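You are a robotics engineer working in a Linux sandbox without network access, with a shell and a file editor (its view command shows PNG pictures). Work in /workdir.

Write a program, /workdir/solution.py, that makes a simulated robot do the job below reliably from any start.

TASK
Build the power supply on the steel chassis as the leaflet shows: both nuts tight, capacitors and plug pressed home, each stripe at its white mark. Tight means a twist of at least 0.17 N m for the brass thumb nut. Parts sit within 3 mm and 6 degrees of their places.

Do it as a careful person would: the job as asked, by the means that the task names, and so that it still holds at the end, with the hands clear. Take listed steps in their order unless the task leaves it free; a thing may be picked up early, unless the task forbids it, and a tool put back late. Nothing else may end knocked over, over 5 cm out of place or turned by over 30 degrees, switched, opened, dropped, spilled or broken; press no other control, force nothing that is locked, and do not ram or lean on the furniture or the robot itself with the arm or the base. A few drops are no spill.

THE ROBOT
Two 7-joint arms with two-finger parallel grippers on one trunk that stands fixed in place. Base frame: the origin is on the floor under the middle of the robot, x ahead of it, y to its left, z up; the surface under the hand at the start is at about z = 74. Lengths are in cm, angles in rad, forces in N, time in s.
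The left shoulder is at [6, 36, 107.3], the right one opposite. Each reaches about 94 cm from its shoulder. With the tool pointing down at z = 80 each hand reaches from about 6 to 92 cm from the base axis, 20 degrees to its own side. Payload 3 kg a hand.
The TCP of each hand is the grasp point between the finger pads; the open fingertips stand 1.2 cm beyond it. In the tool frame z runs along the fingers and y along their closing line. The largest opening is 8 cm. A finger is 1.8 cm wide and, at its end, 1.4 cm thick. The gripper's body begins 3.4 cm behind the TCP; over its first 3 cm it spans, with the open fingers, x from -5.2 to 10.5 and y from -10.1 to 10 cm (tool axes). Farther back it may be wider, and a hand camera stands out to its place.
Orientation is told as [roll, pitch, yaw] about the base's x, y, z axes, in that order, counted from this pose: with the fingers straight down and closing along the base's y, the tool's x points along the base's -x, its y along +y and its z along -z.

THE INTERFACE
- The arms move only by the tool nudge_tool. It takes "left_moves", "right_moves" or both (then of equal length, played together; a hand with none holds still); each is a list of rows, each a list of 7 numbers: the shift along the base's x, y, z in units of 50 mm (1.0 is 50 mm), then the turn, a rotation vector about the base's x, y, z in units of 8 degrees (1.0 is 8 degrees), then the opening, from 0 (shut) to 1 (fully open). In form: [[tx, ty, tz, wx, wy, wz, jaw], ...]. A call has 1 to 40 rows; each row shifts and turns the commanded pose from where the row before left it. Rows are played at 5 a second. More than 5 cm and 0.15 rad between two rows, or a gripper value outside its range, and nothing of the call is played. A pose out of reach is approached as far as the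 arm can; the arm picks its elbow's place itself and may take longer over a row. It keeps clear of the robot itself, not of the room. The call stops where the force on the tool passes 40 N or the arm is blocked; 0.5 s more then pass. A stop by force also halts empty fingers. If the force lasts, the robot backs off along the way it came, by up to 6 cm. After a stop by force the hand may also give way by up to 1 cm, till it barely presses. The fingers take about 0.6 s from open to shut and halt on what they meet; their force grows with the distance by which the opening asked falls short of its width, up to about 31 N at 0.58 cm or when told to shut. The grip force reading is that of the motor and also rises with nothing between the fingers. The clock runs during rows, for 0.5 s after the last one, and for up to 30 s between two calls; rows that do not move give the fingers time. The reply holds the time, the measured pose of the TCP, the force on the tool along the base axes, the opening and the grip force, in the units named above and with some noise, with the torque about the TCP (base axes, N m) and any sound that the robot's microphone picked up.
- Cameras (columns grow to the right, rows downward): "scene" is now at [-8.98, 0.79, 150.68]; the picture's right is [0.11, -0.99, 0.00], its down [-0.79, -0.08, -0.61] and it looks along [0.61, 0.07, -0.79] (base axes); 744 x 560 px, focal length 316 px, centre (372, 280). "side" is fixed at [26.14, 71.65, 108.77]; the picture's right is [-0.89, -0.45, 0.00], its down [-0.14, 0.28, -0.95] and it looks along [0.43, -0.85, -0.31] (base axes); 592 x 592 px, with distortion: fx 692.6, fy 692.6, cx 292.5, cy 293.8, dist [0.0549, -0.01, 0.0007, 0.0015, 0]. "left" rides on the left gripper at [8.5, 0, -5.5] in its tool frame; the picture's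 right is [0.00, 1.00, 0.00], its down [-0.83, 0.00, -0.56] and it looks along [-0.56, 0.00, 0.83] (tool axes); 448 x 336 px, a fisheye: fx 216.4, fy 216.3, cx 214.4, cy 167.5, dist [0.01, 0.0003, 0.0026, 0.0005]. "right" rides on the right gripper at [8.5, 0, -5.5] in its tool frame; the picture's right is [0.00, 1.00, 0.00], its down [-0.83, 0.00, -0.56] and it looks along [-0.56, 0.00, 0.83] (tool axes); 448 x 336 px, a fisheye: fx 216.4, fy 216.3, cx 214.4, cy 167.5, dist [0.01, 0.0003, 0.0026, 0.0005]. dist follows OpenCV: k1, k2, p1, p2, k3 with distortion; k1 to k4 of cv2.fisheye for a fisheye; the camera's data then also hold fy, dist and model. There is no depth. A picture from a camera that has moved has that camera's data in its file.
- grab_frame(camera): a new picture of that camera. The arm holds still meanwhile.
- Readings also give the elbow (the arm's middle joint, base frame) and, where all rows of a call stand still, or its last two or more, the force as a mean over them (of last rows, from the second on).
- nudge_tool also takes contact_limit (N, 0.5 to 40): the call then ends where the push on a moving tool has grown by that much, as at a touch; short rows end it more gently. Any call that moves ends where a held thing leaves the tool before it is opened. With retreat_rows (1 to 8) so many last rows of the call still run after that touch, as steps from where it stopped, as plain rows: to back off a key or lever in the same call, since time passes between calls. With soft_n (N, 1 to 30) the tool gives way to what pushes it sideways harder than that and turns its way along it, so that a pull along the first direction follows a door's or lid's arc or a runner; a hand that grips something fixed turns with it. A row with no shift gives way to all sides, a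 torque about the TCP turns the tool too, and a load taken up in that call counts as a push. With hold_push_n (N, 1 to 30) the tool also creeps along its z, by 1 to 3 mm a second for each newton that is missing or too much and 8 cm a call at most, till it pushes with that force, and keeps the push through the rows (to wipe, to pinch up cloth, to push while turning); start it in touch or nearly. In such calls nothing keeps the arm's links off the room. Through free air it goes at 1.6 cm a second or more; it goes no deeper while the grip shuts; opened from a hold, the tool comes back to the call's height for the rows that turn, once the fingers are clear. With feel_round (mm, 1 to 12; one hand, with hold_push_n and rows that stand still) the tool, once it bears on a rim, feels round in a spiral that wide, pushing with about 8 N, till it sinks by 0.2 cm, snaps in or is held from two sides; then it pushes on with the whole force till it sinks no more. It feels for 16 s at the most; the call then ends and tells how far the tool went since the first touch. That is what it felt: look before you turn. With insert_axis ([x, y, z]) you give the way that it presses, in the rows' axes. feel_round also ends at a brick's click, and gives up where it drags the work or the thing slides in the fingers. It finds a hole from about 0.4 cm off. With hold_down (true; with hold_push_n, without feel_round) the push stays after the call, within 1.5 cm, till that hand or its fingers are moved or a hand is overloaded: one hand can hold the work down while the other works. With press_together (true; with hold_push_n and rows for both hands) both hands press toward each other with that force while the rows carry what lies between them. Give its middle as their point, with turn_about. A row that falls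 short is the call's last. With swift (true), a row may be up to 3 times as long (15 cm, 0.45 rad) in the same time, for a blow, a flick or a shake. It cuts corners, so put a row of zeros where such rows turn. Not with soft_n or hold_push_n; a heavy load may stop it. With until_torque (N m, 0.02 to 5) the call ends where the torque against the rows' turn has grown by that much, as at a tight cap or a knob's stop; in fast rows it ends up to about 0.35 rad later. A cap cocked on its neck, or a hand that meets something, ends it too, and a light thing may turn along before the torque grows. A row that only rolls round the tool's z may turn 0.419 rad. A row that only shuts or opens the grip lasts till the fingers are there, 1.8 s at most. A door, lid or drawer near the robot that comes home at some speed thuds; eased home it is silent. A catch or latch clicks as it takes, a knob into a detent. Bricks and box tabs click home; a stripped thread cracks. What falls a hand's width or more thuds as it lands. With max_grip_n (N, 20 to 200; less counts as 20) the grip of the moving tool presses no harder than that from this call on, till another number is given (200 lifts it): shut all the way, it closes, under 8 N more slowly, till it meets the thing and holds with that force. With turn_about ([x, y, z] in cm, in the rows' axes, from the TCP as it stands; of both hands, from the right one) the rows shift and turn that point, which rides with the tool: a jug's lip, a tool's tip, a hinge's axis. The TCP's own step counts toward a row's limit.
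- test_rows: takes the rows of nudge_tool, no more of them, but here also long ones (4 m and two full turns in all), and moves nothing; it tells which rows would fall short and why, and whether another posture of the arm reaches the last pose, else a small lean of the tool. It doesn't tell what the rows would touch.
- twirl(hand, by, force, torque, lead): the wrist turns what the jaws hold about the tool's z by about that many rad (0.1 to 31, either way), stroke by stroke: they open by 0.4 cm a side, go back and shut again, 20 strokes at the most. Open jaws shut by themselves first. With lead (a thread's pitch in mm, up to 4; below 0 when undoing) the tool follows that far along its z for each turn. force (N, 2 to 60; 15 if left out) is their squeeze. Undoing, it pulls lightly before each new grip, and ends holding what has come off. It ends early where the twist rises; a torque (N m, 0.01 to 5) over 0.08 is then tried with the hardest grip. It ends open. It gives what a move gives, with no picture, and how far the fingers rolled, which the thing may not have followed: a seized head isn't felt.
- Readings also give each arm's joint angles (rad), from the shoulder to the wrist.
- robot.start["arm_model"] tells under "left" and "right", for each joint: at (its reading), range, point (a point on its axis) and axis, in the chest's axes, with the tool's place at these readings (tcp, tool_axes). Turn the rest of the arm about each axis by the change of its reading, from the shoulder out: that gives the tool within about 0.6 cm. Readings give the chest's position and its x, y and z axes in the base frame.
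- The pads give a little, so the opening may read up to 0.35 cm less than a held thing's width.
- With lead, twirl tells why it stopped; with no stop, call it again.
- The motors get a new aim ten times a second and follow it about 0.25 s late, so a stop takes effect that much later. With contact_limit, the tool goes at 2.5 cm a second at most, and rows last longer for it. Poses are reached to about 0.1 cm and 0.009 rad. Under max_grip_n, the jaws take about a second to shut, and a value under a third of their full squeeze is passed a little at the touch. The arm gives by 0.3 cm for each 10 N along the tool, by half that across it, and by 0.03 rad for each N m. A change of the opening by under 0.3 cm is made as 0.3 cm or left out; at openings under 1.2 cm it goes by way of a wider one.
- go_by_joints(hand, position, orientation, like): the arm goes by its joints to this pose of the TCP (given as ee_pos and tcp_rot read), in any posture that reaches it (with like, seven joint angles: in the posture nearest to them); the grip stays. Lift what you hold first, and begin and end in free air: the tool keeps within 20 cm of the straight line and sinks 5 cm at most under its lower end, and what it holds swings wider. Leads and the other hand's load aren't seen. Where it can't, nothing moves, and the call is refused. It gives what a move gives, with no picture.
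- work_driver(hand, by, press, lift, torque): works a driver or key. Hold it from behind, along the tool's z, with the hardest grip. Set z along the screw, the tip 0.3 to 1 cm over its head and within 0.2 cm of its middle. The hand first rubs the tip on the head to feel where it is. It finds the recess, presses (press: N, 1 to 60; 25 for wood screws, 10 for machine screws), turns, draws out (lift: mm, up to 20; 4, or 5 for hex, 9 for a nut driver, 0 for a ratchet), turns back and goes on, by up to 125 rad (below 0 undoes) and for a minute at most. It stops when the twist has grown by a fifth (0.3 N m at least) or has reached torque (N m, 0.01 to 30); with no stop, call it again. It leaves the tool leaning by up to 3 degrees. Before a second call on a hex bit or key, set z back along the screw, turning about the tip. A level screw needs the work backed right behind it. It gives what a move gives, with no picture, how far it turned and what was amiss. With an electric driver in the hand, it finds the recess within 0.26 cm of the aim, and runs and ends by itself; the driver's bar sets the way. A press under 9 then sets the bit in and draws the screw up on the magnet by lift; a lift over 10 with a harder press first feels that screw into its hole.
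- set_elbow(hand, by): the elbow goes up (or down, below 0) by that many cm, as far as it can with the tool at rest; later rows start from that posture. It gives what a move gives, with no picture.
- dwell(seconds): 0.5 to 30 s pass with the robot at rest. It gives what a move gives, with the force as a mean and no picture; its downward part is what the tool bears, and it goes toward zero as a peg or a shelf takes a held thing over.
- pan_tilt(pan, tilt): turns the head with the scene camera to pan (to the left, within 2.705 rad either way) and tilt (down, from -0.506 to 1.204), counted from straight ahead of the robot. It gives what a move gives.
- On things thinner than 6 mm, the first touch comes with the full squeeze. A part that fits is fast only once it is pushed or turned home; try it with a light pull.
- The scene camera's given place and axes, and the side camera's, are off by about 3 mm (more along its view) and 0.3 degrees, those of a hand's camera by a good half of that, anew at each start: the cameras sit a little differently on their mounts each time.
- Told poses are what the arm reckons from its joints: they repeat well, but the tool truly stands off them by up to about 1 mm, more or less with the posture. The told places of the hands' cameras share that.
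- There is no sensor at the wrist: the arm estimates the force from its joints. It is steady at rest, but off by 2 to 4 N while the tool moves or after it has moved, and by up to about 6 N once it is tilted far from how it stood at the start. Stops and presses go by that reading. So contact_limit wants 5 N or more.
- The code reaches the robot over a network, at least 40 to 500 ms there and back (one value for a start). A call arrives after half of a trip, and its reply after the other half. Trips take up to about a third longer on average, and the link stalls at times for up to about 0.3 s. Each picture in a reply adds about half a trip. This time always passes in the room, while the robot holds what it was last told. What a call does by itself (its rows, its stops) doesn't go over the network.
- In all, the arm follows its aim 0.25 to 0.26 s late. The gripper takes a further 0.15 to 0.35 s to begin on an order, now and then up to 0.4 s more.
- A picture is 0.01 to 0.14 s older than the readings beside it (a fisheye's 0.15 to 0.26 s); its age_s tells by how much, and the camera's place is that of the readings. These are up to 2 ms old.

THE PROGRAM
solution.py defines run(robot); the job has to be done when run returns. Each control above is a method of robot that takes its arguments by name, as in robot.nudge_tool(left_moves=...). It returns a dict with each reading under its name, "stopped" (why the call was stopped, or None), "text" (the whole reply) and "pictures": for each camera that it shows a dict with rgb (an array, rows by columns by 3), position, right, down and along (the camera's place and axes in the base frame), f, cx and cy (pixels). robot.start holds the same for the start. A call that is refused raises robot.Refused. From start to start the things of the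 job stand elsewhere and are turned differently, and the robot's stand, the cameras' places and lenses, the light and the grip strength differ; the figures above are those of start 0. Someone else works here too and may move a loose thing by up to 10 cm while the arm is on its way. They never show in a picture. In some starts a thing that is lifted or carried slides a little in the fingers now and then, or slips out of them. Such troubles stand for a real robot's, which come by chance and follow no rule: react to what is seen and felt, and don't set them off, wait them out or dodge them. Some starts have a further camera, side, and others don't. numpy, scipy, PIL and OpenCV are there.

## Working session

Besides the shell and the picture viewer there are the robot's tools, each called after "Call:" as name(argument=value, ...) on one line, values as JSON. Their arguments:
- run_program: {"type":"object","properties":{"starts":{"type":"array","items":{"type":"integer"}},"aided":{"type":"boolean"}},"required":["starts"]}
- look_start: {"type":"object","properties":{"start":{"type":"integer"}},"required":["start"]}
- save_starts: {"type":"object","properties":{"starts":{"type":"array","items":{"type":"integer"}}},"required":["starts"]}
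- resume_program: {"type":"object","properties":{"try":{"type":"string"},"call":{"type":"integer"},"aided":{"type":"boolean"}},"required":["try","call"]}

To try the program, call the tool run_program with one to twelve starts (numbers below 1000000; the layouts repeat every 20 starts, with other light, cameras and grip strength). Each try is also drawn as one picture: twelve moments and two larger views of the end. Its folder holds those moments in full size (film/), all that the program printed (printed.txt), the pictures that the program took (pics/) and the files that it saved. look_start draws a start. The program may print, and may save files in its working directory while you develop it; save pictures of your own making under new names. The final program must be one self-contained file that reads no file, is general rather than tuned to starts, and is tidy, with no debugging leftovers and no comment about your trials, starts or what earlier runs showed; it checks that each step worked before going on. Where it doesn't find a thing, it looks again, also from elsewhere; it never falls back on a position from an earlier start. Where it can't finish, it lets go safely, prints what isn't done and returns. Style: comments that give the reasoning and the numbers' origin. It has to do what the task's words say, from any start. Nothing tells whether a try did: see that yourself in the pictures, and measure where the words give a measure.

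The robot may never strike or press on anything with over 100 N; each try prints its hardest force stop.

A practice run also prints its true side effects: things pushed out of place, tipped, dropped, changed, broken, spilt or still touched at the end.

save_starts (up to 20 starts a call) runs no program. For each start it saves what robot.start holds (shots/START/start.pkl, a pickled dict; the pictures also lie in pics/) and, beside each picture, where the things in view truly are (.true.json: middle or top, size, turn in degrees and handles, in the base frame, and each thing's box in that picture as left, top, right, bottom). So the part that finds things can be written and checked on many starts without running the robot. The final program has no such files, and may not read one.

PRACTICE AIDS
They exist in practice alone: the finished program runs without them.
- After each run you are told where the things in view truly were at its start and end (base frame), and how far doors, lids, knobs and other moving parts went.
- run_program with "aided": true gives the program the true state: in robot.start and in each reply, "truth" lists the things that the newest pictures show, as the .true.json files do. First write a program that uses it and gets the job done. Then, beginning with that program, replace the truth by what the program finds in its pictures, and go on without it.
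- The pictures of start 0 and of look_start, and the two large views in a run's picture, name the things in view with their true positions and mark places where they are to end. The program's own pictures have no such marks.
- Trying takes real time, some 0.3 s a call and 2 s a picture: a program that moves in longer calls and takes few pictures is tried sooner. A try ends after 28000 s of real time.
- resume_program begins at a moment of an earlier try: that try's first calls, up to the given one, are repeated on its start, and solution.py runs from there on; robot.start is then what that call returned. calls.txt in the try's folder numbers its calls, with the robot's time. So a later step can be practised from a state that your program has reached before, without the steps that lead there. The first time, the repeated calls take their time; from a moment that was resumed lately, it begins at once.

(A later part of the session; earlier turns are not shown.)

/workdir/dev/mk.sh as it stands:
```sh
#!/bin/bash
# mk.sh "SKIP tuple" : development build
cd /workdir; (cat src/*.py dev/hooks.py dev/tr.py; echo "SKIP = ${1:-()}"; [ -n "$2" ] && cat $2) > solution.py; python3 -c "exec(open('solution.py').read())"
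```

View /workdir/runs/029_start104/film.png

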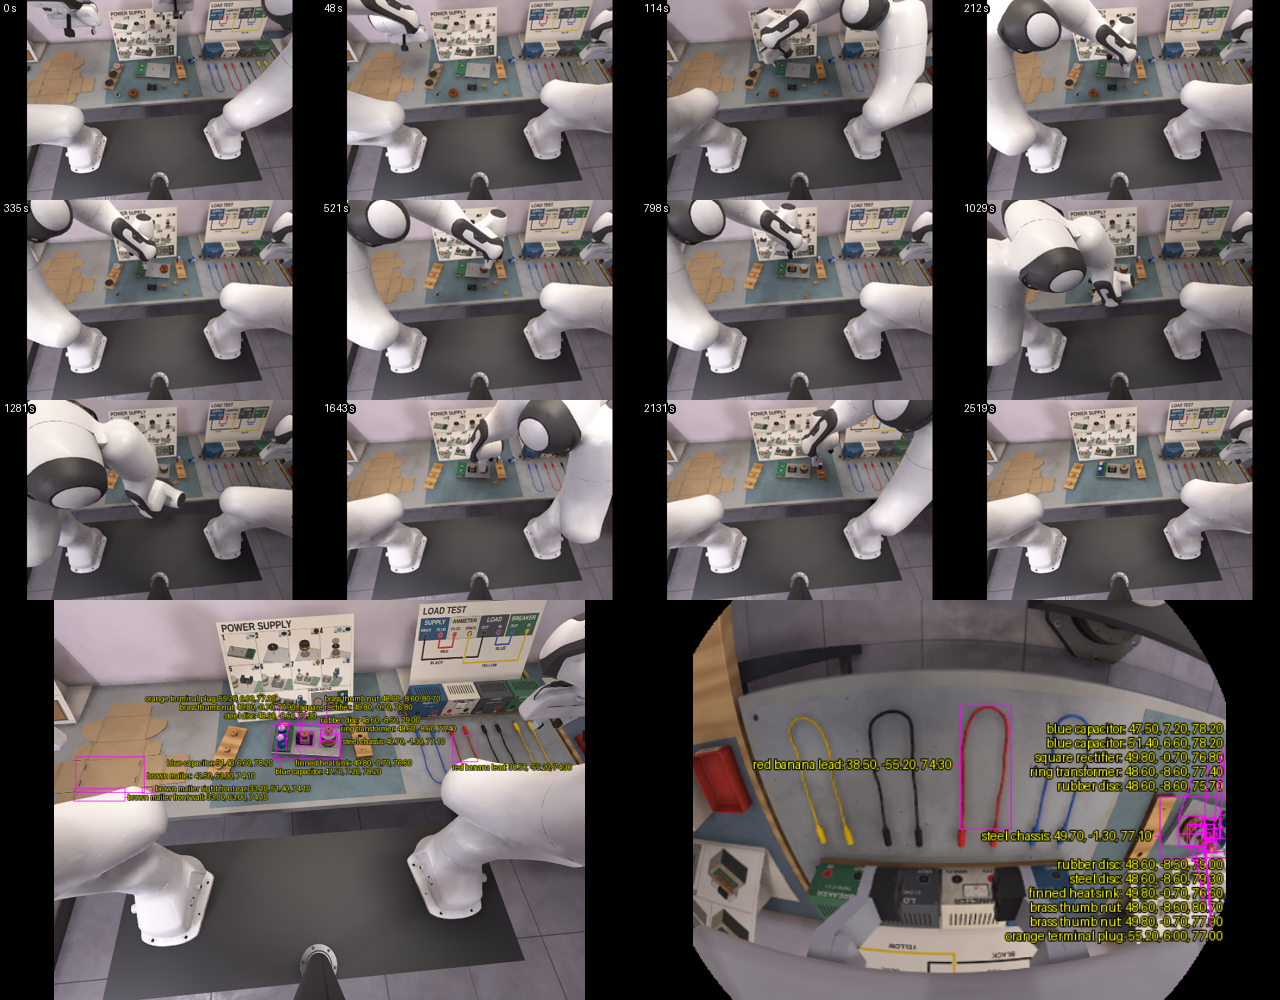

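Call:
run_program(starts=[1210,1211,1212,1213,1214,1215,1216,1217,1218,1219])

```text
start 1210: the program ran to its end; ended at 1669 s after 817 calls; force stops 0; side effects: none; picture: runs/030_start1210/film.png
truly, at the start (base frame, cm): steel chassis middle [62.1, -2.2, 77.1], turned -94.0 degrees; rubber disc middle [50.6, 21.6, 76.3], turned 89.0 degrees; rubber disc middle [57.6, 21.5, 76.3], turned 89.0 degrees; steel disc middle [64.6, 21.4, 76.3], turned 89.0 degrees; ring transformer middle [44.8, 31.3, 75.5], turned 126.0 degrees; finned heat sink middle [47.4, 0.1, 75.0], turned 165.0 degrees; square rectifier middle [48.8, 12.7, 74.9], turned -31.0 degrees; brass thumb nut middle [38.8, -16.3, 75.2], turned 42.0 degrees; brass thumb nut middle [47.4, -27.5, 75.2], turned 132.0 degrees; blue capacitor middle [63.6, -26.2, 75.5], turned 21.0 degrees; blue capacitor middle [52.1, -19.1, 77.2], turned 89.0 degrees; orange terminal plug middle [57.2, -25.6, 74.7], turned -16.0 degrees; peg board middle [57.6, 21.5, 75.3], turned -91.0 degrees; blue banana plug middle [60.7, -40.6, 74.6], turned 90.0 degrees; brown mailer right inner wall middle [52.5, 42.1, 74.1], turned to 0.0 degrees (shut 90.0, open 0.0); capacitor block middle [52.1, -19.1, 74.7], turned -91.0 degrees
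truly, at the end (base frame, cm): steel chassis middle [62.0, -2.3, 77.1], turned -94.0 degrees; rubber disc middle [62.4, 5.0, 79.0], turned 86.0 degrees; rubber disc middle [62.5, 5.1, 75.7], turned 71.0 degrees; steel disc middle [62.4, 5.1, 79.3], turned 71.0 degrees; ring transformer middle [62.4, 5.0, 77.4], turned 107.0 degrees; finned heat sink middle [61.9, -2.9, 76.6], turned 86.0 degrees; square rectifier middle [61.9, -2.9, 76.8], turned -4.0 degrees; brass thumb nut middle [61.9, -2.9, 77.9], turned 30.0 degrees; brass thumb nut middle [62.4, 5.1, 80.7], turned 124.0 degrees; blue capacitor middle [64.9, -10.5, 78.2], turned 86.0 degrees; blue capacitor middle [61.0, -10.3, 78.2], turned 86.0 degrees; orange terminal plug middle [57.1, -10.0, 77.0], turned 86.0 degrees; brown mailer front wall middle [43.0, 63.0, 74.1], turned to -0.0 degrees (shut 90.0, open 0.0); brown mailer right front ear middle [43.1, 51.4, 74.1], turned to -0.0 degrees (shut 90.0, open 0.0); red banana lead middle [48.5, -55.2, 74.3]; brown mailer left front ear middle [43.1, 74.7, 74.1], turned to -0.0 degrees (shut 90.0, open 0.0)
truly, parts that move: brown mailer right inner wall turns from 90 (shut) to 0 (open) degrees: 0 at the start, 0 to 0 on the way, 0 at the end; brown mailer front wall turns from 90 (shut) to 0 (open) degrees: -0 at the start, -0 to -0 on the way, -0 at the end; brown mailer right front ear turns from 90 (shut) to 0 (open) degrees: -0 at the start, -0 to -0 on the way, -0 at the end; brown mailer left front ear turns from 90 (shut) to 0 (open) degrees: -0 at the start, -0 to -0 on the way, -0 at the end; brown mailer right wall top turns from 90 (shut) to 0 (open) degrees: 0 at the start, 0 to 0 on the way, 0 at the end; brown mailer right outer wall turns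 from 90 (shut) to 0 (open) degrees: -0 at the start, -0 to -0 on the way, -0 at the end
The power supply is built.

start 1211: the program ran to its end; ended at 1833 s after 947 calls; force stops 0; side effects: none; picture: runs/030_start1211/film.png
truly, at the start (base frame, cm): steel chassis middle [57.3, 5.0, 77.1], turned -90.0 degrees; rubber disc middle [44.4, 31.6, 76.3], turned 63.0 degrees; rubber disc middle [50.6, 28.4, 76.3], turned 63.0 degrees; steel disc middle [56.8, 25.2, 76.3], turned 63.0 degrees; ring transformer middle [69.6, 7.3, 75.5], turned -84.0 degrees; finned heat sink middle [44.3, -24.9, 75.0], turned 3.0 degrees; square rectifier middle [41.6, -6.7, 74.9], turned -12.0 degrees; brass thumb nut middle [41.7, 0.8, 75.2], turned -26.0 degrees; brass thumb nut middle [38.1, -14.8, 75.2], turned 97.0 degrees; blue capacitor middle [67.2, -22.9, 75.5], turned 121.0 degrees; blue capacitor middle [60.0, -22.9, 75.5], turned 65.0 degrees; orange terminal plug middle [47.6, -18.8, 74.7], turned -152.0 degrees; peg board middle [50.6, 28.4, 75.3], turned -117.0 degrees; leaflet middle [85.0, 5.0, 87.3], turned -90.0 degrees; brown mailer right inner wall middle [52.6, 47.1, 74.1], turned to 0.0 degrees (shut 90.0, open 0.0); blue banana plug middle [60.7, -35.6, 74.6], turned 90.0 degrees
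truly, at the end (base frame, cm): steel chassis middle [57.0, 4.9, 77.1], turned -90.0 degrees; rubber disc middle [57.0, 12.3, 79.0], turned 48.0 degrees; rubber disc middle [57.0, 12.4, 75.7], turned 48.0 degrees; steel disc middle [57.0, 12.3, 79.3], turned 48.0 degrees; ring transformer middle [57.0, 12.3, 77.4], turned -114.0 degrees; finned heat sink middle [57.0, 4.3, 76.6], turned 90.0 degrees; square rectifier middle [57.0, 4.4, 76.8], turned 0.0 degrees; brass thumb nut middle [57.0, 4.3, 77.9], turned -75.0 degrees; brass thumb nut middle [57.0, 12.3, 80.7], turned 106.0 degrees; blue capacitor middle [56.5, -3.1, 78.2], turned 90.0 degrees; blue capacitor middle [60.5, -3.1, 78.2], turned 90.0 degrees; orange terminal plug middle [52.6, -3.0, 77.0], turned 90.0 degrees; brown mailer right front ear middle [43.1, 56.4, 74.1], turned to -0.0 degrees (shut 90.0, open 0.0); brown mailer front wall middle [43.0, 68.0, 74.1], turned to -0.0 degrees (shut 90.0, open 0.0); red banana lead middle [48.5, -50.2, 74.3]; brown mailer right outer wall middle [52.6, 55.0, 74.1], turned to -0.0 degrees (shut 90.0, open 0.0)
truly, parts that move: brown mailer right inner wall turns from 90 (shut) to 0 (open) degrees: 0 at the start, 0 to 0 on the way, 0 at the end; brown mailer right front ear turns from 90 (shut) to 0 (open) degrees: -0 at the start, -0 to -0 on the way, -0 at the end; brown mailer front wall turns from 90 (shut) to 0 (open) degrees: -0 at the start, -0 to -0 on the way, -0 at the end; brown mailer right outer wall turns from 90 (shut) to 0 (open) degrees: -0 at the start, -0 to -0 on the way, -0 at the end; brown mailer right wall top turns from 90 (shut) to 0 (open) degrees: 0 at the start, 0 to 0 on the way, 0 at the end
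Setback: the capacitor slipped out.
The power supply is built.

start 1212: the program ran to its end; ended at 1689 s after 858 calls; force stops 0; side effects: none; picture: runs/030_start1212/film.png
truly, at the start (base frame, cm): steel chassis middle [55.7, 3.8, 77.1], turned 21.0 degrees; rubber disc middle [48.2, 30.2, 76.3], turned 73.0 degrees; rubber disc middle [54.9, 28.2, 76.3], turned 73.0 degrees; steel disc middle [61.6, 26.1, 76.3], turned 73.0 degrees; ring transformer middle [36.0, 21.9, 75.5], turned -80.0 degrees; finned heat sink middle [36.2, 7.4, 75.0], turned 50.0 degrees; square rectifier middle [37.8, -26.0, 74.9], turned 1.0 degrees; brass thumb nut middle [38.7, -4.5, 75.2], turned -178.0 degrees; brass thumb nut middle [39.0, -15.0, 75.2], turned -6.0 degrees; blue capacitor middle [53.9, -22.7, 75.5], turned -155.0 degrees; blue capacitor middle [52.9, -14.6, 77.2], turned 86.0 degrees; orange terminal plug middle [43.3, -23.7, 74.7], turned 5.0 degrees; peg board middle [54.9, 28.2, 75.3], turned -107.0 degrees; capacitor block middle [52.9, -14.6, 74.7], turned -94.0 degrees; blue banana plug middle [55.7, -35.6, 74.6], turned 90.0 degrees; blue banana plug middle [55.7, -40.8, 74.6], turned 90.0 degrees
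truly, at the end (base frame, cm): steel chassis middle [55.3, 3.7, 77.1], turned 20.0 degrees; rubber disc middle [48.4, 1.2, 79.0], turned 48.0 degrees; rubber disc middle [48.4, 1.2, 75.7], turned 53.0 degrees; steel disc middle [48.4, 1.2, 79.3], turned 49.0 degrees; ring transformer middle [48.3, 1.2, 77.4], turned -90.0 degrees; finned heat sink middle [55.9, 3.9, 76.6], turned 20.0 degrees; square rectifier middle [55.8, 4.0, 76.8], turned -70.0 degrees; brass thumb nut middle [55.9, 3.9, 77.9], turned 156.0 degrees; brass thumb nut middle [48.4, 1.2, 80.7], turned -24.0 degrees; blue capacitor middle [61.6, 9.8, 78.2], turned -160.0 degrees; blue capacitor middle [63.0, 6.0, 78.2], turned -160.0 degrees; orange terminal plug middle [64.3, 2.5, 77.0], turned -160.0 degrees; brown mailer right front ear middle [38.1, 56.4, 74.1], turned to -0.0 degrees (shut 90.0, open 0.0); brown mailer front wall middle [38.0, 68.0, 74.1], turned to -0.0 degrees (shut 90.0, open 0.0); red banana lead middle [43.5, -50.2, 74.3]; brown mailer right outer wall middle [47.5, 55.0, 74.1], turned to -0.0 degrees (shut 90.0, open 0.0)
truly, parts that move: brown mailer right front ear turns from 90 (shut) to 0 (open) degrees: -0 at the start, -0 to -0 on the way, -0 at the end; brown mailer front wall turns from 90 (shut) to 0 (open) degrees: -0 at the start, -0 to -0 on the way, -0 at the end; brown mailer right outer wall turns from 90 (shut) to 0 (open) degrees: -0 at the start, -0 to -0 on the way, -0 at the end; brown mailer right inner wall turns from 90 (shut) to 0 (open) degrees: 0 at the start, 0 to 0 on the way, 0 at the end; brown mailer right wall top turns from 90 (shut) to 0 (open) degrees: 0 at the start, 0 to 0 on the way, 0 at the end
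Setback: the rectifier slipped out.
The power supply is built.

start 1213: the program ran to its end; ended at 1746 s after 854 calls; force stops 0; side effects: none; picture: runs/030_start1213/film.png
truly, at the start (base frame, cm): steel chassis middle [56.4, -2.2, 77.1], turned -172.0 degrees; rubber disc middle [37.1, 26.3, 76.3], turned 77.0 degrees; rubber disc middle [43.9, 24.7, 76.3], turned 77.0 degrees; steel disc middle [50.7, 23.1, 76.3], turned 77.0 degrees; ring transformer middle [45.4, 11.0, 75.5], turned -167.0 degrees; finned heat sink middle [37.1, -0.6, 75.0], turned -101.0 degrees; square rectifier middle [37.4, -9.4, 74.9], turned -119.0 degrees; brass thumb nut middle [44.2, -15.2, 75.2], turned -149.0 degrees; brass thumb nut middle [38.5, -18.1, 75.2], turned -112.0 degrees; blue capacitor middle [62.9, -16.1, 77.2], turned 97.0 degrees; blue capacitor middle [61.2, -27.9, 75.5], turned 171.0 degrees; orange terminal plug middle [48.2, -28.3, 74.7], turned -68.0 degrees; capacitor block middle [56.9, -16.8, 74.7], turned -83.0 degrees; blue banana plug middle [55.7, -40.6, 74.6], turned 90.0 degrees; blue banana plug middle [55.7, -45.8, 74.6], turned 90.0 degrees; blue banana lead middle [43.5, -43.2, 74.3]
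truly, at the end (base frame, cm): steel chassis middle [56.3, -2.2, 77.1], turned -172.0 degrees; rubber disc middle [63.6, -1.2, 79.0], turned 39.0 degrees; rubber disc middle [63.7, -1.2, 75.7], turned 66.0 degrees; steel disc middle [63.6, -1.2, 79.3], turned 52.0 degrees; ring transformer middle [63.6, -1.2, 77.4], turned -159.0 degrees; finned heat sink middle [55.7, -2.3, 76.6], turned -172.0 degrees; square rectifier middle [55.7, -2.4, 76.8], turned -172.0 degrees; brass thumb nut middle [55.7, -2.3, 77.9], turned -169.0 degrees; brass thumb nut middle [63.6, -1.2, 80.7], turned -107.0 degrees; blue capacitor middle [48.3, -2.7, 78.3], turned 8.0 degrees; blue capacitor middle [48.8, -6.8, 78.2], turned 8.0 degrees; orange terminal plug middle [47.8, 0.9, 77.0], turned 8.0 degrees; brown mailer front wall middle [38.0, 63.0, 74.1], turned to -0.0 degrees (shut 90.0, open 0.0); brown mailer right front ear middle [38.1, 51.4, 74.1], turned to -0.0 degrees (shut 90.0, open 0.0); red banana lead middle [43.5, -55.2, 74.3]; brown mailer left front ear middle [38.1, 74.7, 74.1], turned to -0.0 degrees (shut 90.0, open 0.0)
truly, parts that move: brown mailer front wall turns from 90 (shut) to 0 (open) degrees: -0 at the start, -0 to -0 on the way, -0 at the end; brown mailer right front ear turns from 90 (shut) to 0 (open) degrees: -0 at the start, -0 to -0 on the way, -0 at the end; brown mailer left front ear turns from 90 (shut) to 0 (open) degrees: -0 at the start, -0 to -0 on the way, -0 at the end; brown mailer right inner wall turns from 90 (shut) to 0 (open) degrees: 0 at the start, 0 to 0 on the way, 0 at the end; brown mailer right wall top turns from 90 (shut) to 0 (open) degrees: 0 at the start, 0 to 0 on the way, 0 at the end; brown mailer right back ear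 turns from 90 (shut) to 0 (open) degrees: 0 at the start, 0 to 0 on the way, 0 at the end; brown mailer right outer wall turns from 90 (shut) to 0 (open) degrees: -0 at the start, -0 to -0 on the way, -0 at the end
Setback: the hand met something.
The power supply is built.

start 1214: the program ran to its end; ended at 2600 s after 1104 calls; force stops 1, the hardest at 40 N; side effects: none; picture: runs/030_start1214/film.png
truly, at the start (base frame, cm): steel chassis middle [59.3, -7.3, 77.1], turned -1.0 degrees; rubber disc middle [59.6, 19.6, 76.3], turned 115.0 degrees; rubber disc middle [65.9, 22.6, 76.3], turned 115.0 degrees; steel disc middle [72.3, 25.5, 76.3], turned 115.0 degrees; ring transformer middle [48.2, 7.3, 75.5], turned 115.0 degrees; finned heat sink middle [42.0, -28.6, 75.0], turned -109.0 degrees; square rectifier middle [42.9, -2.9, 74.9], turned -115.0 degrees; brass thumb nut middle [41.8, -18.7, 75.2], turned 40.0 degrees; brass thumb nut middle [48.1, -22.1, 75.2], turned -167.0 degrees; blue capacitor middle [65.8, -29.6, 75.5], turned -92.0 degrees; blue capacitor middle [49.3, -30.9, 75.5], turned 115.0 degrees; orange terminal plug middle [54.8, -20.7, 75.9], turned 100.0 degrees; peg board middle [65.9, 22.6, 75.3], turned -65.0 degrees; capacitor block middle [60.5, -19.7, 74.7], turned -80.0 degrees; blue banana plug middle [60.7, -40.6, 74.6], turned 90.0 degrees; leaflet middle [84.1, -11.5, 87.3], turned -93.0 degrees
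truly, at the end (base frame, cm): steel chassis middle [59.2, -7.4, 77.1], turned -1.0 degrees; rubber disc middle [51.8, -7.3, 75.7], turned 129.0 degrees; rubber disc middle [51.9, -7.3, 79.0], turned 54.0 degrees; steel disc middle [51.8, -7.2, 79.3], turned 83.0 degrees; ring transformer middle [51.8, -7.3, 77.4], turned 99.0 degrees; finned heat sink middle [59.8, -7.4, 76.6], turned 180.0 degrees; square rectifier middle [59.8, -7.4, 76.8], turned -91.0 degrees; brass thumb nut middle [51.8, -7.3, 80.7], turned 26.0 degrees; brass thumb nut middle [59.8, -7.4, 77.9], turned -173.0 degrees; blue capacitor middle [67.2, -8.0, 78.2], turned 179.0 degrees; blue capacitor middle [67.2, -3.9, 78.2], turned 179.0 degrees; orange terminal plug middle [67.1, -11.8, 77.0], turned 179.0 degrees; brown mailer front wall middle [43.0, 63.0, 74.1], turned to -0.0 degrees (shut 90.0, open 0.0); brown mailer right front ear middle [43.1, 51.4, 74.1], turned to -0.0 degrees (shut 90.0, open 0.0); red banana lead middle [48.5, -55.2, 74.3]; brown mailer left front ear middle [43.1, 74.6, 74.1], turned to -0.0 degrees (shut 90.0, open 0.0)
truly, parts that move: brown mailer front wall turns from 90 (shut) to 0 (open) degrees: -0 at the start, -0 to -0 on the way, -0 at the end; brown mailer right front ear turns from 90 (shut) to 0 (open) degrees: -0 at the start, -0 to -0 on the way, -0 at the end; brown mailer left front ear turns from 90 (shut) to 0 (open) degrees: -0 at the start, -0 to -0 on the way, -0 at the end; brown mailer right inner wall turns from 90 (shut) to 0 (open) degrees: 0 at the start, 0 to 0 on the way, 0 at the end; brown mailer right wall top turns from 90 (shut) to 0 (open) degrees: 0 at the start, 0 to 0 on the way, 0 at the end; brown mailer right outer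 wall turns from 90 (shut) to 0 (open) degrees: -0 at the start, -0 to -0 on the way, -0 at the end; brown mailer right back ear turns from 90 (shut) to 0 (open) degrees: 0 at the start, 0 to 0 on the way, 0 at the end; brown mailer right lid wing turns from 90 (shut) to 0 (open) degrees: 0 at the start, 0 to 0 on the way, 0 at the end
Setback: the transformer is not where it was.
Setback: the capacitor slipped out.
Setback: the capacitor has moved.
Setback: the capacitor is not where it was.
Setback: the capacitor has moved.
Setback: the capacitor has moved.
Setback: the capacitor has moved.
Setback: the capacitor has moved.
Setback: the capacitor has moved.
The power supply is built.

start 1215: the program ran to its end; ended at 1777 s after 887 calls; force stops 0; side effects: none; picture: runs/030_start1215/film.png
truly, at the start (base frame, cm): steel chassis middle [54.9, 11.9, 77.1], turned 63.0 degrees; rubber disc middle [43.5, 30.4, 76.3], turned 90.0 degrees; rubber disc middle [50.5, 30.4, 76.3], turned 90.0 degrees; steel disc middle [57.5, 30.5, 76.3], turned 90.0 degrees; ring transformer middle [38.1, 20.4, 75.5], turned 53.0 degrees; finned heat sink middle [37.8, 41.5, 75.0], turned 37.0 degrees; square rectifier middle [34.6, 9.4, 74.9], turned -43.0 degrees; brass thumb nut middle [40.2, 3.4, 75.2], turned -126.0 degrees; brass thumb nut middle [39.8, -7.6, 75.2], turned 122.0 degrees; blue capacitor middle [61.8, -19.5, 75.5], turned -141.0 degrees; blue capacitor middle [51.0, -21.6, 75.5], turned -68.0 degrees; orange terminal plug middle [36.4, -18.0, 74.7], turned -179.0 degrees; capacitor block middle [54.3, -10.5, 74.7], turned -90.0 degrees; blue banana plug middle [55.7, -30.6, 74.6], turned 90.0 degrees; peg board middle [50.5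, 30.4, 75.3], turned -90.0 degrees; blue banana plug middle [55.7, -35.8, 74.6], turned 90.0 degrees
truly, at the end (base frame, cm): steel chassis middle [54.5, 12.0, 77.1], turned 64.0 degrees; rubber disc middle [51.4, 5.2, 79.0], turned 64.0 degrees; rubber disc middle [51.3, 5.3, 75.7], turned 65.0 degrees; steel disc middle [51.4, 5.3, 79.3], turned 64.0 degrees; ring transformer middle [51.4, 5.3, 77.4], turned 58.0 degrees; finned heat sink middle [54.8, 12.5, 76.6], turned -116.0 degrees; square rectifier middle [54.8, 12.5, 76.8], turned -26.0 degrees; brass thumb nut middle [54.8, 12.5, 77.9], turned -125.0 degrees; brass thumb nut middle [51.3, 5.3, 80.7], turned 81.0 degrees; blue capacitor middle [58.4, 19.0, 78.2], turned -116.0 degrees; blue capacitor middle [54.8, 20.7, 78.2], turned -116.0 degrees; orange terminal plug middle [61.8, 17.3, 77.0], turned -116.0 degrees; brown mailer right front ear middle [38.1, 61.4, 74.1], turned to -0.0 degrees (shut 90.0, open 0.0); brown mailer front wall middle [38.0, 73.0, 74.1], turned to -0.0 degrees (shut 90.0, open 0.0); brown mailer right outer wall middle [47.6, 60.0, 74.1], turned to -0.0 degrees (shut 90.0, open 0.0); brown mailer right wall top middle [47.6, 56.0, 74.1], turned to 0.0 degrees (shut 90.0, open 0.0)
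truly, parts that move: brown mailer right front ear turns from 90 (shut) to 0 (open) degrees: -0 at the start, -0 to -0 on the way, -0 at the end; brown mailer front wall turns from 90 (shut) to 0 (open) degrees: -0 at the start, -0 to -0 on the way, -0 at the end; brown mailer right outer wall turns from 90 (shut) to 0 (open) degrees: -0 at the start, -0 to -0 on the way, -0 at the end; brown mailer right wall top turns from 90 (shut) to 0 (open) degrees: 0 at the start, 0 to 0 on the way, 0 at the end; brown mailer right inner wall turns from 90 (shut) to 0 (open) degrees: 0 at the start, 0 to 0 on the way, 0 at the end
Setback: the thumb nut slipped out.
Setback: the capacitor is not where it was.
Setback: the capacitor is not where it was.
Setback: the capacitor has moved.
The power supply is built.

start 1216: the program ran to its end; ended at 1504 s after 756 calls; force stops 0; side effects: none; picture: runs/030_start1216/film.png
truly, at the start (base frame, cm): steel chassis middle [59.8, 3.6, 77.1], turned 108.0 degrees; rubber disc middle [52.5, 23.2, 76.3], turned 107.0 degrees; rubber disc middle [59.2, 25.2, 76.3], turned 107.0 degrees; steel disc middle [65.9, 27.3, 76.3], turned 107.0 degrees; ring transformer middle [40.8, 24.3, 75.5], turned 18.0 degrees; finned heat sink middle [45.7, 3.3, 75.0], turned -10.0 degrees; square rectifier middle [51.0, -32.1, 74.9], turned -60.0 degrees; brass thumb nut middle [44.4, -4.3, 75.2], turned -124.0 degrees; brass thumb nut middle [45.4, -28.3, 75.2], turned 81.0 degrees; blue capacitor middle [66.5, -18.4, 77.2], turned 101.0 degrees; blue capacitor middle [60.6, -19.6, 77.2], turned 101.0 degrees; orange terminal plug middle [41.9, -19.5, 74.7], turned -124.0 degrees; capacitor block middle [60.6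, -19.6, 74.7], turned -79.0 degrees; peg board middle [59.2, 25.2, 75.3], turned -73.0 degrees; blue banana plug middle [60.7, -40.6, 74.6], turned 90.0 degrees; blue banana lead middle [48.5, -43.2, 74.3]
truly, at the end (base frame, cm): steel chassis middle [59.6, 3.5, 77.1], turned 109.0 degrees; rubber disc middle [61.9, -3.5, 75.7], turned 66.0 degrees; rubber disc middle [62.0, -3.5, 79.0], turned 54.0 degrees; steel disc middle [62.0, -3.4, 79.3], turned 121.0 degrees; ring transformer middle [62.0, -3.5, 77.4], turned 7.0 degrees; finned heat sink middle [59.5, 4.1, 76.6], turned -71.0 degrees; square rectifier middle [59.4, 4.2, 76.8], turned 19.0 degrees; brass thumb nut middle [59.4, 4.1, 77.9], turned -155.0 degrees; brass thumb nut middle [62.0, -3.5, 80.7], turned 65.0 degrees; blue capacitor middle [57.5, 11.3, 78.2], turned -71.0 degrees; blue capacitor middle [53.7, 10.0, 78.2], turned -71.0 degrees; orange terminal plug middle [61.1, 12.5, 77.0], turned -71.0 degrees; brown mailer front wall middle [43.0, 63.0, 74.1], turned to -0.0 degrees (shut 90.0, open 0.0); brown mailer right front ear middle [43.1, 51.4, 74.1], turned to -0.0 degrees (shut 90.0, open 0.0); red banana lead middle [48.5, -55.2, 74.3]; brown mailer left front ear middle [43.1, 74.7, 74.1], turned to -0.0 degrees (shut 90.0, open 0.0)
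truly, parts that move: brown mailer front wall turns from 90 (shut) to 0 (open) degrees: -0 at the start, -0 to -0 on the way, -0 at the end; brown mailer right front ear turns from 90 (shut) to 0 (open) degrees: -0 at the start, -0 to -0 on the way, -0 at the end; brown mailer left front ear turns from 90 (shut) to 0 (open) degrees: -0 at the start, -0 to -0 on the way, -0 at the end; brown mailer right inner wall turns from 90 (shut) to 0 (open) degrees: 0 at the start, 0 to 0 on the way, 0 at the end; brown mailer right wall top turns from 90 (shut) to 0 (open) degrees: 0 at the start, 0 to 0 on the way, 0 at the end; brown mailer right outer wall turns from 90 (shut) to 0 (open) degrees: -0 at the start, -0 to -0 on the way, -0 at the end; brown mailer right back ear turns from 90 (shut) to 0 (open) degrees: 0 at the start, 0 to 0 on the way, 0 at the end
Setback: the steel disc slipped out.
The power supply is built.

start 1217: the program ran to its end; ended at 2996 s after 1062 calls; force stops 0; side effects: none; picture: runs/030_start1217/film.png
truly, at the start (base frame, cm): steel chassis middle [47.3, -5.0, 77.1], turned -90.0 degrees; rubber disc middle [40.1, 22.5, 76.3], turned 75.0 degrees; rubber disc middle [46.8, 20.7, 76.3], turned 75.0 degrees; steel disc middle [53.6, 18.9, 76.3], turned 75.0 degrees; ring transformer middle [35.4, -2.4, 75.5], turned -104.0 degrees; finned heat sink middle [35.8, -12.3, 75.0], turned 72.0 degrees; square rectifier middle [29.3, 17.9, 74.9], turned 69.0 degrees; brass thumb nut middle [32.2, -19.0, 75.2], turned -14.0 degrees; brass thumb nut middle [37.9, -19.0, 75.2], turned -89.0 degrees; blue capacitor middle [53.8, -34.7, 75.5], turned -109.0 degrees; blue capacitor middle [46.2, -36.1, 75.5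], turned -50.0 degrees; orange terminal plug middle [40.6, -33.7, 74.7], turned -125.0 degrees; capacitor block middle [49.3, -25.5, 74.7], turned -90.0 degrees; leaflet middle [71.9, 4.4, 87.3], turned -87.0 degrees; peg board middle [46.8, 20.7, 75.3], turned -105.0 degrees; blue banana plug middle [50.7, -45.6, 74.6], turned 90.0 degrees
truly, at the end (base frame, cm): steel chassis middle [47.1, -4.9, 77.1], turned -90.0 degrees; rubber disc middle [47.0, 2.6, 79.0], turned 70.0 degrees; rubber disc middle [47.1, 2.5, 75.7], turned 56.0 degrees; steel disc middle [47.1, 2.6, 79.3], turned 57.0 degrees; ring transformer middle [47.1, 2.5, 77.4], turned -89.0 degrees; finned heat sink middle [47.2, -5.5, 76.6], turned 91.0 degrees; square rectifier middle [47.1, -5.4, 76.8], turned 0.0 degrees; brass thumb nut middle [47.1, 2.5, 80.7], turned -1.0 degrees; brass thumb nut middle [47.1, -5.5, 77.9], turned -97.0 degrees; blue capacitor middle [50.7, -12.9, 78.2], turned 90.0 degrees; blue capacitor middle [79.4, -28.5, 75.5], turned -94.0 degrees; orange terminal plug middle [43.5, -25.6, 75.9], turned 90.0 degrees; brown mailer front wall middle [33.0, 58.0, 74.1], turned to -0.0 degrees (shut 90.0, open 0.0); red banana lead middle [38.5, -60.2, 74.3]; brown mailer left front ear middle [33.1, 69.7, 74.1], turned to -0.0 degrees (shut 90.0, open 0.0); brown mailer middle [42.5, 58.0, 74.1], turned -90.0 degrees
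truly, parts that move: brown mailer front wall turns from 90 (shut) to 0 (open) degrees: -0 at the start, -0 to -0 on the way, -0 at the end; brown mailer left front ear turns from 90 (shut) to 0 (open) degrees: -0 at the start, -0 to -0 on the way, -0 at the end; brown mailer right front ear turns from 90 (shut) to 0 (open) degrees: -0 at the start, -0 to -0 on the way, -0 at the end; brown mailer right inner wall turns from 90 (shut) to 0 (open) degrees: 0 at the start, 0 to 0 on the way, 0 at the end; brown mailer right wall top turns from 90 (shut) to 0 (open) degrees: 0 at the start, 0 to 0 on the way, 0 at the end; brown mailer right outer wall turns from 90 (shut) to 0 (open) degrees: -0 at the start, -0 to -0 on the way, -0 at the end; brown mailer right back ear turns from 90 (shut) to 0 (open) degrees: 0 at the start, 0 to 0 on the way, 0 at the end
Setback: the capacitor slipped out.
Setback: the arm fell short.
Setback: the arm fell short.
Setback: the arm fell short.
Setback: the arm fell short.
Setback: the arm fell short.
Setback: the arm fell short.
Setback: the arm fell short.
Setback: the capacitor has turned in the fingers.
Setback: the arm fell short.
Setback: the arm fell short.
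Setback: the arm fell short.
Setback: the arm fell short.
Setback: the arm fell short.
Setback: the arm fell short.
Setback: the arm fell short.
Setback: the arm fell short.
Setback: the arm fell short.
Setback: the arm fell short.
Setback: the arm fell short.
Setback: the arm fell short.
Setback: the arm fell short.
Setback: the arm fell short.
Setback: the arm fell short.
Setback: the arm fell short.
Not fitted: capacitor, plug

start 1218: the program ran to its end; ended at 2114 s after 962 calls; force stops 0; side effects: none; picture: runs/030_start1218/film.png
truly, at the start (base frame, cm): steel chassis middle [47.3, 5.0, 77.1], turned -90.0 degrees; rubber disc middle [39.1, 24.5, 76.3], turned 95.0 degrees; rubber disc middle [46.0, 25.1, 76.3], turned 95.0 degrees; steel disc middle [53.0, 25.7, 76.3], turned 95.0 degrees; ring transformer middle [35.7, 35.8, 75.5], turned -168.0 degrees; finned heat sink middle [34.5, -1.2, 75.0], turned 113.0 degrees; square rectifier middle [62.1, -22.3, 74.9], turned -62.0 degrees; brass thumb nut middle [36.6, -9.0, 75.2], turned -18.0 degrees; brass thumb nut middle [40.6, -26.0, 75.2], turned -6.0 degrees; blue capacitor middle [70.2, -20.8, 75.5], turned -134.0 degrees; blue capacitor middle [53.6, -26.2, 75.5], turned -83.0 degrees; orange terminal plug middle [41.3, -17.5, 75.9], turned 90.0 degrees; leaflet middle [70.9, 9.5, 87.3], turned -91.0 degrees; peg board middle [46.0, 25.1, 75.3], turned -85.0 degrees; blue banana plug middle [50.7, -35.6, 74.6], turned 90.0 degrees; blue banana plug middle [50.7, -40.8, 74.6], turned 90.0 degrees
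truly, at the end (base frame, cm): steel chassis middle [46.9, 5.3, 77.1], turned -89.0 degrees; rubber disc middle [46.7, 12.7, 79.0], turned 83.0 degrees; rubber disc middle [46.7, 12.7, 75.7], turned 166.0 degrees; steel disc middle [46.7, 12.7, 79.3], turned 6.0 degrees; ring transformer middle [46.7, 12.7, 77.4], turned 178.0 degrees; finned heat sink middle [46.9, 4.7, 76.6], turned 91.0 degrees; square rectifier middle [46.9, 4.7, 76.8], turned 91.0 degrees; brass thumb nut middle [46.9, 4.7, 77.9], turned -35.0 degrees; brass thumb nut middle [46.7, 12.7, 80.7], turned 3.0 degrees; blue capacitor middle [50.5, -2.6, 78.2], turned 91.0 degrees; blue capacitor middle [46.5, -2.7, 78.2], turned 91.0 degrees; orange terminal plug middle [42.7, -2.7, 77.0], turned 91.0 degrees; brown mailer right front ear middle [33.1, 56.4, 74.1], turned to -0.0 degrees (shut 90.0, open 0.0); brown mailer front wall middle [33.0, 68.0, 74.1], turned to -0.0 degrees (shut 90.0, open 0.0); red banana lead middle [38.5, -50.2, 74.3]; brown mailer right outer wall middle [42.5, 55.0, 74.1], turned to -0.0 degrees (shut 90.0, open 0.0)
truly, parts that move: brown mailer right front ear turns from 90 (shut) to 0 (open) degrees: -0 at the start, -0 to -0 on the way, -0 at the end; brown mailer front wall turns from 90 (shut) to 0 (open) degrees: -0 at the start, -0 to -0 on the way, -0 at the end; brown mailer right outer wall turns from 90 (shut) to 0 (open) degrees: -0 at the start, -0 to -0 on the way, -0 at the end; brown mailer right inner wall turns from 90 (shut) to 0 (open) degrees: 0 at the start, 0 to 0 on the way, 0 at the end; brown mailer right wall top turns from 90 (shut) to 0 (open) degrees: 0 at the start, 0 to 0 on the way, 0 at the end
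Setback: the rubber disc is not where it was.
Setback: the steel disc is not where it was.
Setback: the capacitor has moved.
The power supply is built.

start 1219: the program ran to its end; ended at 1965 s after 879 calls; force stops 0; side effects: none; picture: runs/030_start1219/film.png
truly, at the start (base frame, cm): steel chassis middle [51.9, 7.7, 77.1], turned 104.0 degrees; rubber disc middle [37.8, 26.0, 76.3], turned 92.0 degrees; rubber disc middle [44.8, 26.3, 76.3], turned 92.0 degrees; steel disc middle [51.8, 26.6, 76.3], turned 92.0 degrees; ring transformer middle [38.7, 36.0, 75.5], turned -125.0 degrees; finned heat sink middle [32.6, 13.9, 75.0], turned -54.0 degrees; square rectifier middle [34.8, -15.8, 74.9], turned 3.0 degrees; brass thumb nut middle [37.9, -6.5, 75.2], turned 104.0 degrees; brass thumb nut middle [31.7, -6.0, 75.2], turned -90.0 degrees; blue capacitor middle [65.6, -24.4, 75.5], turned 57.0 degrees; blue capacitor middle [57.8, -25.2, 75.5], turned 29.0 degrees; orange terminal plug middle [40.1, 2.1, 74.7], turned -13.0 degrees; peg board middle [44.8, 26.3, 75.3], turned -88.0 degrees; brown mailer right inner wall middle [42.5, 47.1, 74.1], turned to 0.0 degrees (shut 90.0, open 0.0); capacitor block middle [49.3, -15.5, 74.7], turned -90.0 degrees; brown mailer right wall top middle [42.5, 51.0, 74.1], turned to 0.0 degrees (shut 90.0, open 0.0)
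truly, at the end (base frame, cm): steel chassis middle [51.1, 8.0, 77.1], turned 105.0 degrees; rubber disc middle [53.0, 0.8, 79.0], turned 77.0 degrees; rubber disc middle [53.0, 0.8, 75.7], turned 62.0 degrees; steel disc middle [53.0, 0.9, 79.3], turned 62.0 degrees; ring transformer middle [53.0, 0.8, 77.4], turned -170.0 degrees; finned heat sink middle [50.9, 8.6, 76.6], turned -75.0 degrees; square rectifier middle [50.9, 8.6, 76.8], turned 15.0 degrees; brass thumb nut middle [51.0, 8.6, 77.9], turned 99.0 degrees; brass thumb nut middle [53.0, 0.9, 80.7], turned -110.0 degrees; blue capacitor middle [68.1, -24.3, 75.5], turned -33.0 degrees; blue capacitor middle [45.7, 14.9, 78.2], turned -75.0 degrees; orange terminal plug middle [43.6, -15.5, 75.9], turned 90.0 degrees; brown mailer right front ear middle [33.1, 56.4, 74.1], turned to -0.0 degrees (shut 90.0, open 0.0); brown mailer front wall middle [33.0, 68.0, 74.1], turned to -0.0 degrees (shut 90.0, open 0.0); red banana lead middle [38.5, -50.2, 74.3]; brown mailer right outer wall middle [42.5, 55.0, 74.1], turned to -0.0 degrees (shut 90.0, open 0.0)
truly, parts that move: brown mailer right inner wall turns from 90 (shut) to 0 (open) degrees: 0 at the start, 0 to 0 on the way, 0 at the end; brown mailer right wall top turns from 90 (shut) to 0 (open) degrees: 0 at the start, 0 to 0 on the way, 0 at the end; brown mailer right front ear turns from 90 (shut) to 0 (open) degrees: -0 at the start, -0 to -0 on the way, -0 at the end; brown mailer front wall turns from 90 (shut) to 0 (open) degrees: -0 at the start, -0 to -0 on the way, -0 at the end; brown mailer right outer wall turns from 90 (shut) to 0 (open) degrees: -0 at the start, -0 to -0 on the way, -0 at the end
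Setback: the plug is not where it was.
Setback: there is no room to grip the capacitor.
Setback: there is no room to grip the capacitor.
Setback: there is no room to grip the capacitor.
Setback: there is no room to grip the capacitor.
Setback: there is no room to grip the capacitor.
Setback: there is no room to grip the capacitor.
Setback: there is no room to grip the capacitor.
Setback: there is no room to grip the capacitor.
Not fitted: capacitor, plug
```

```bash
cd /workdir && dev/mk.sh && echo ok
```

```text
ok
```

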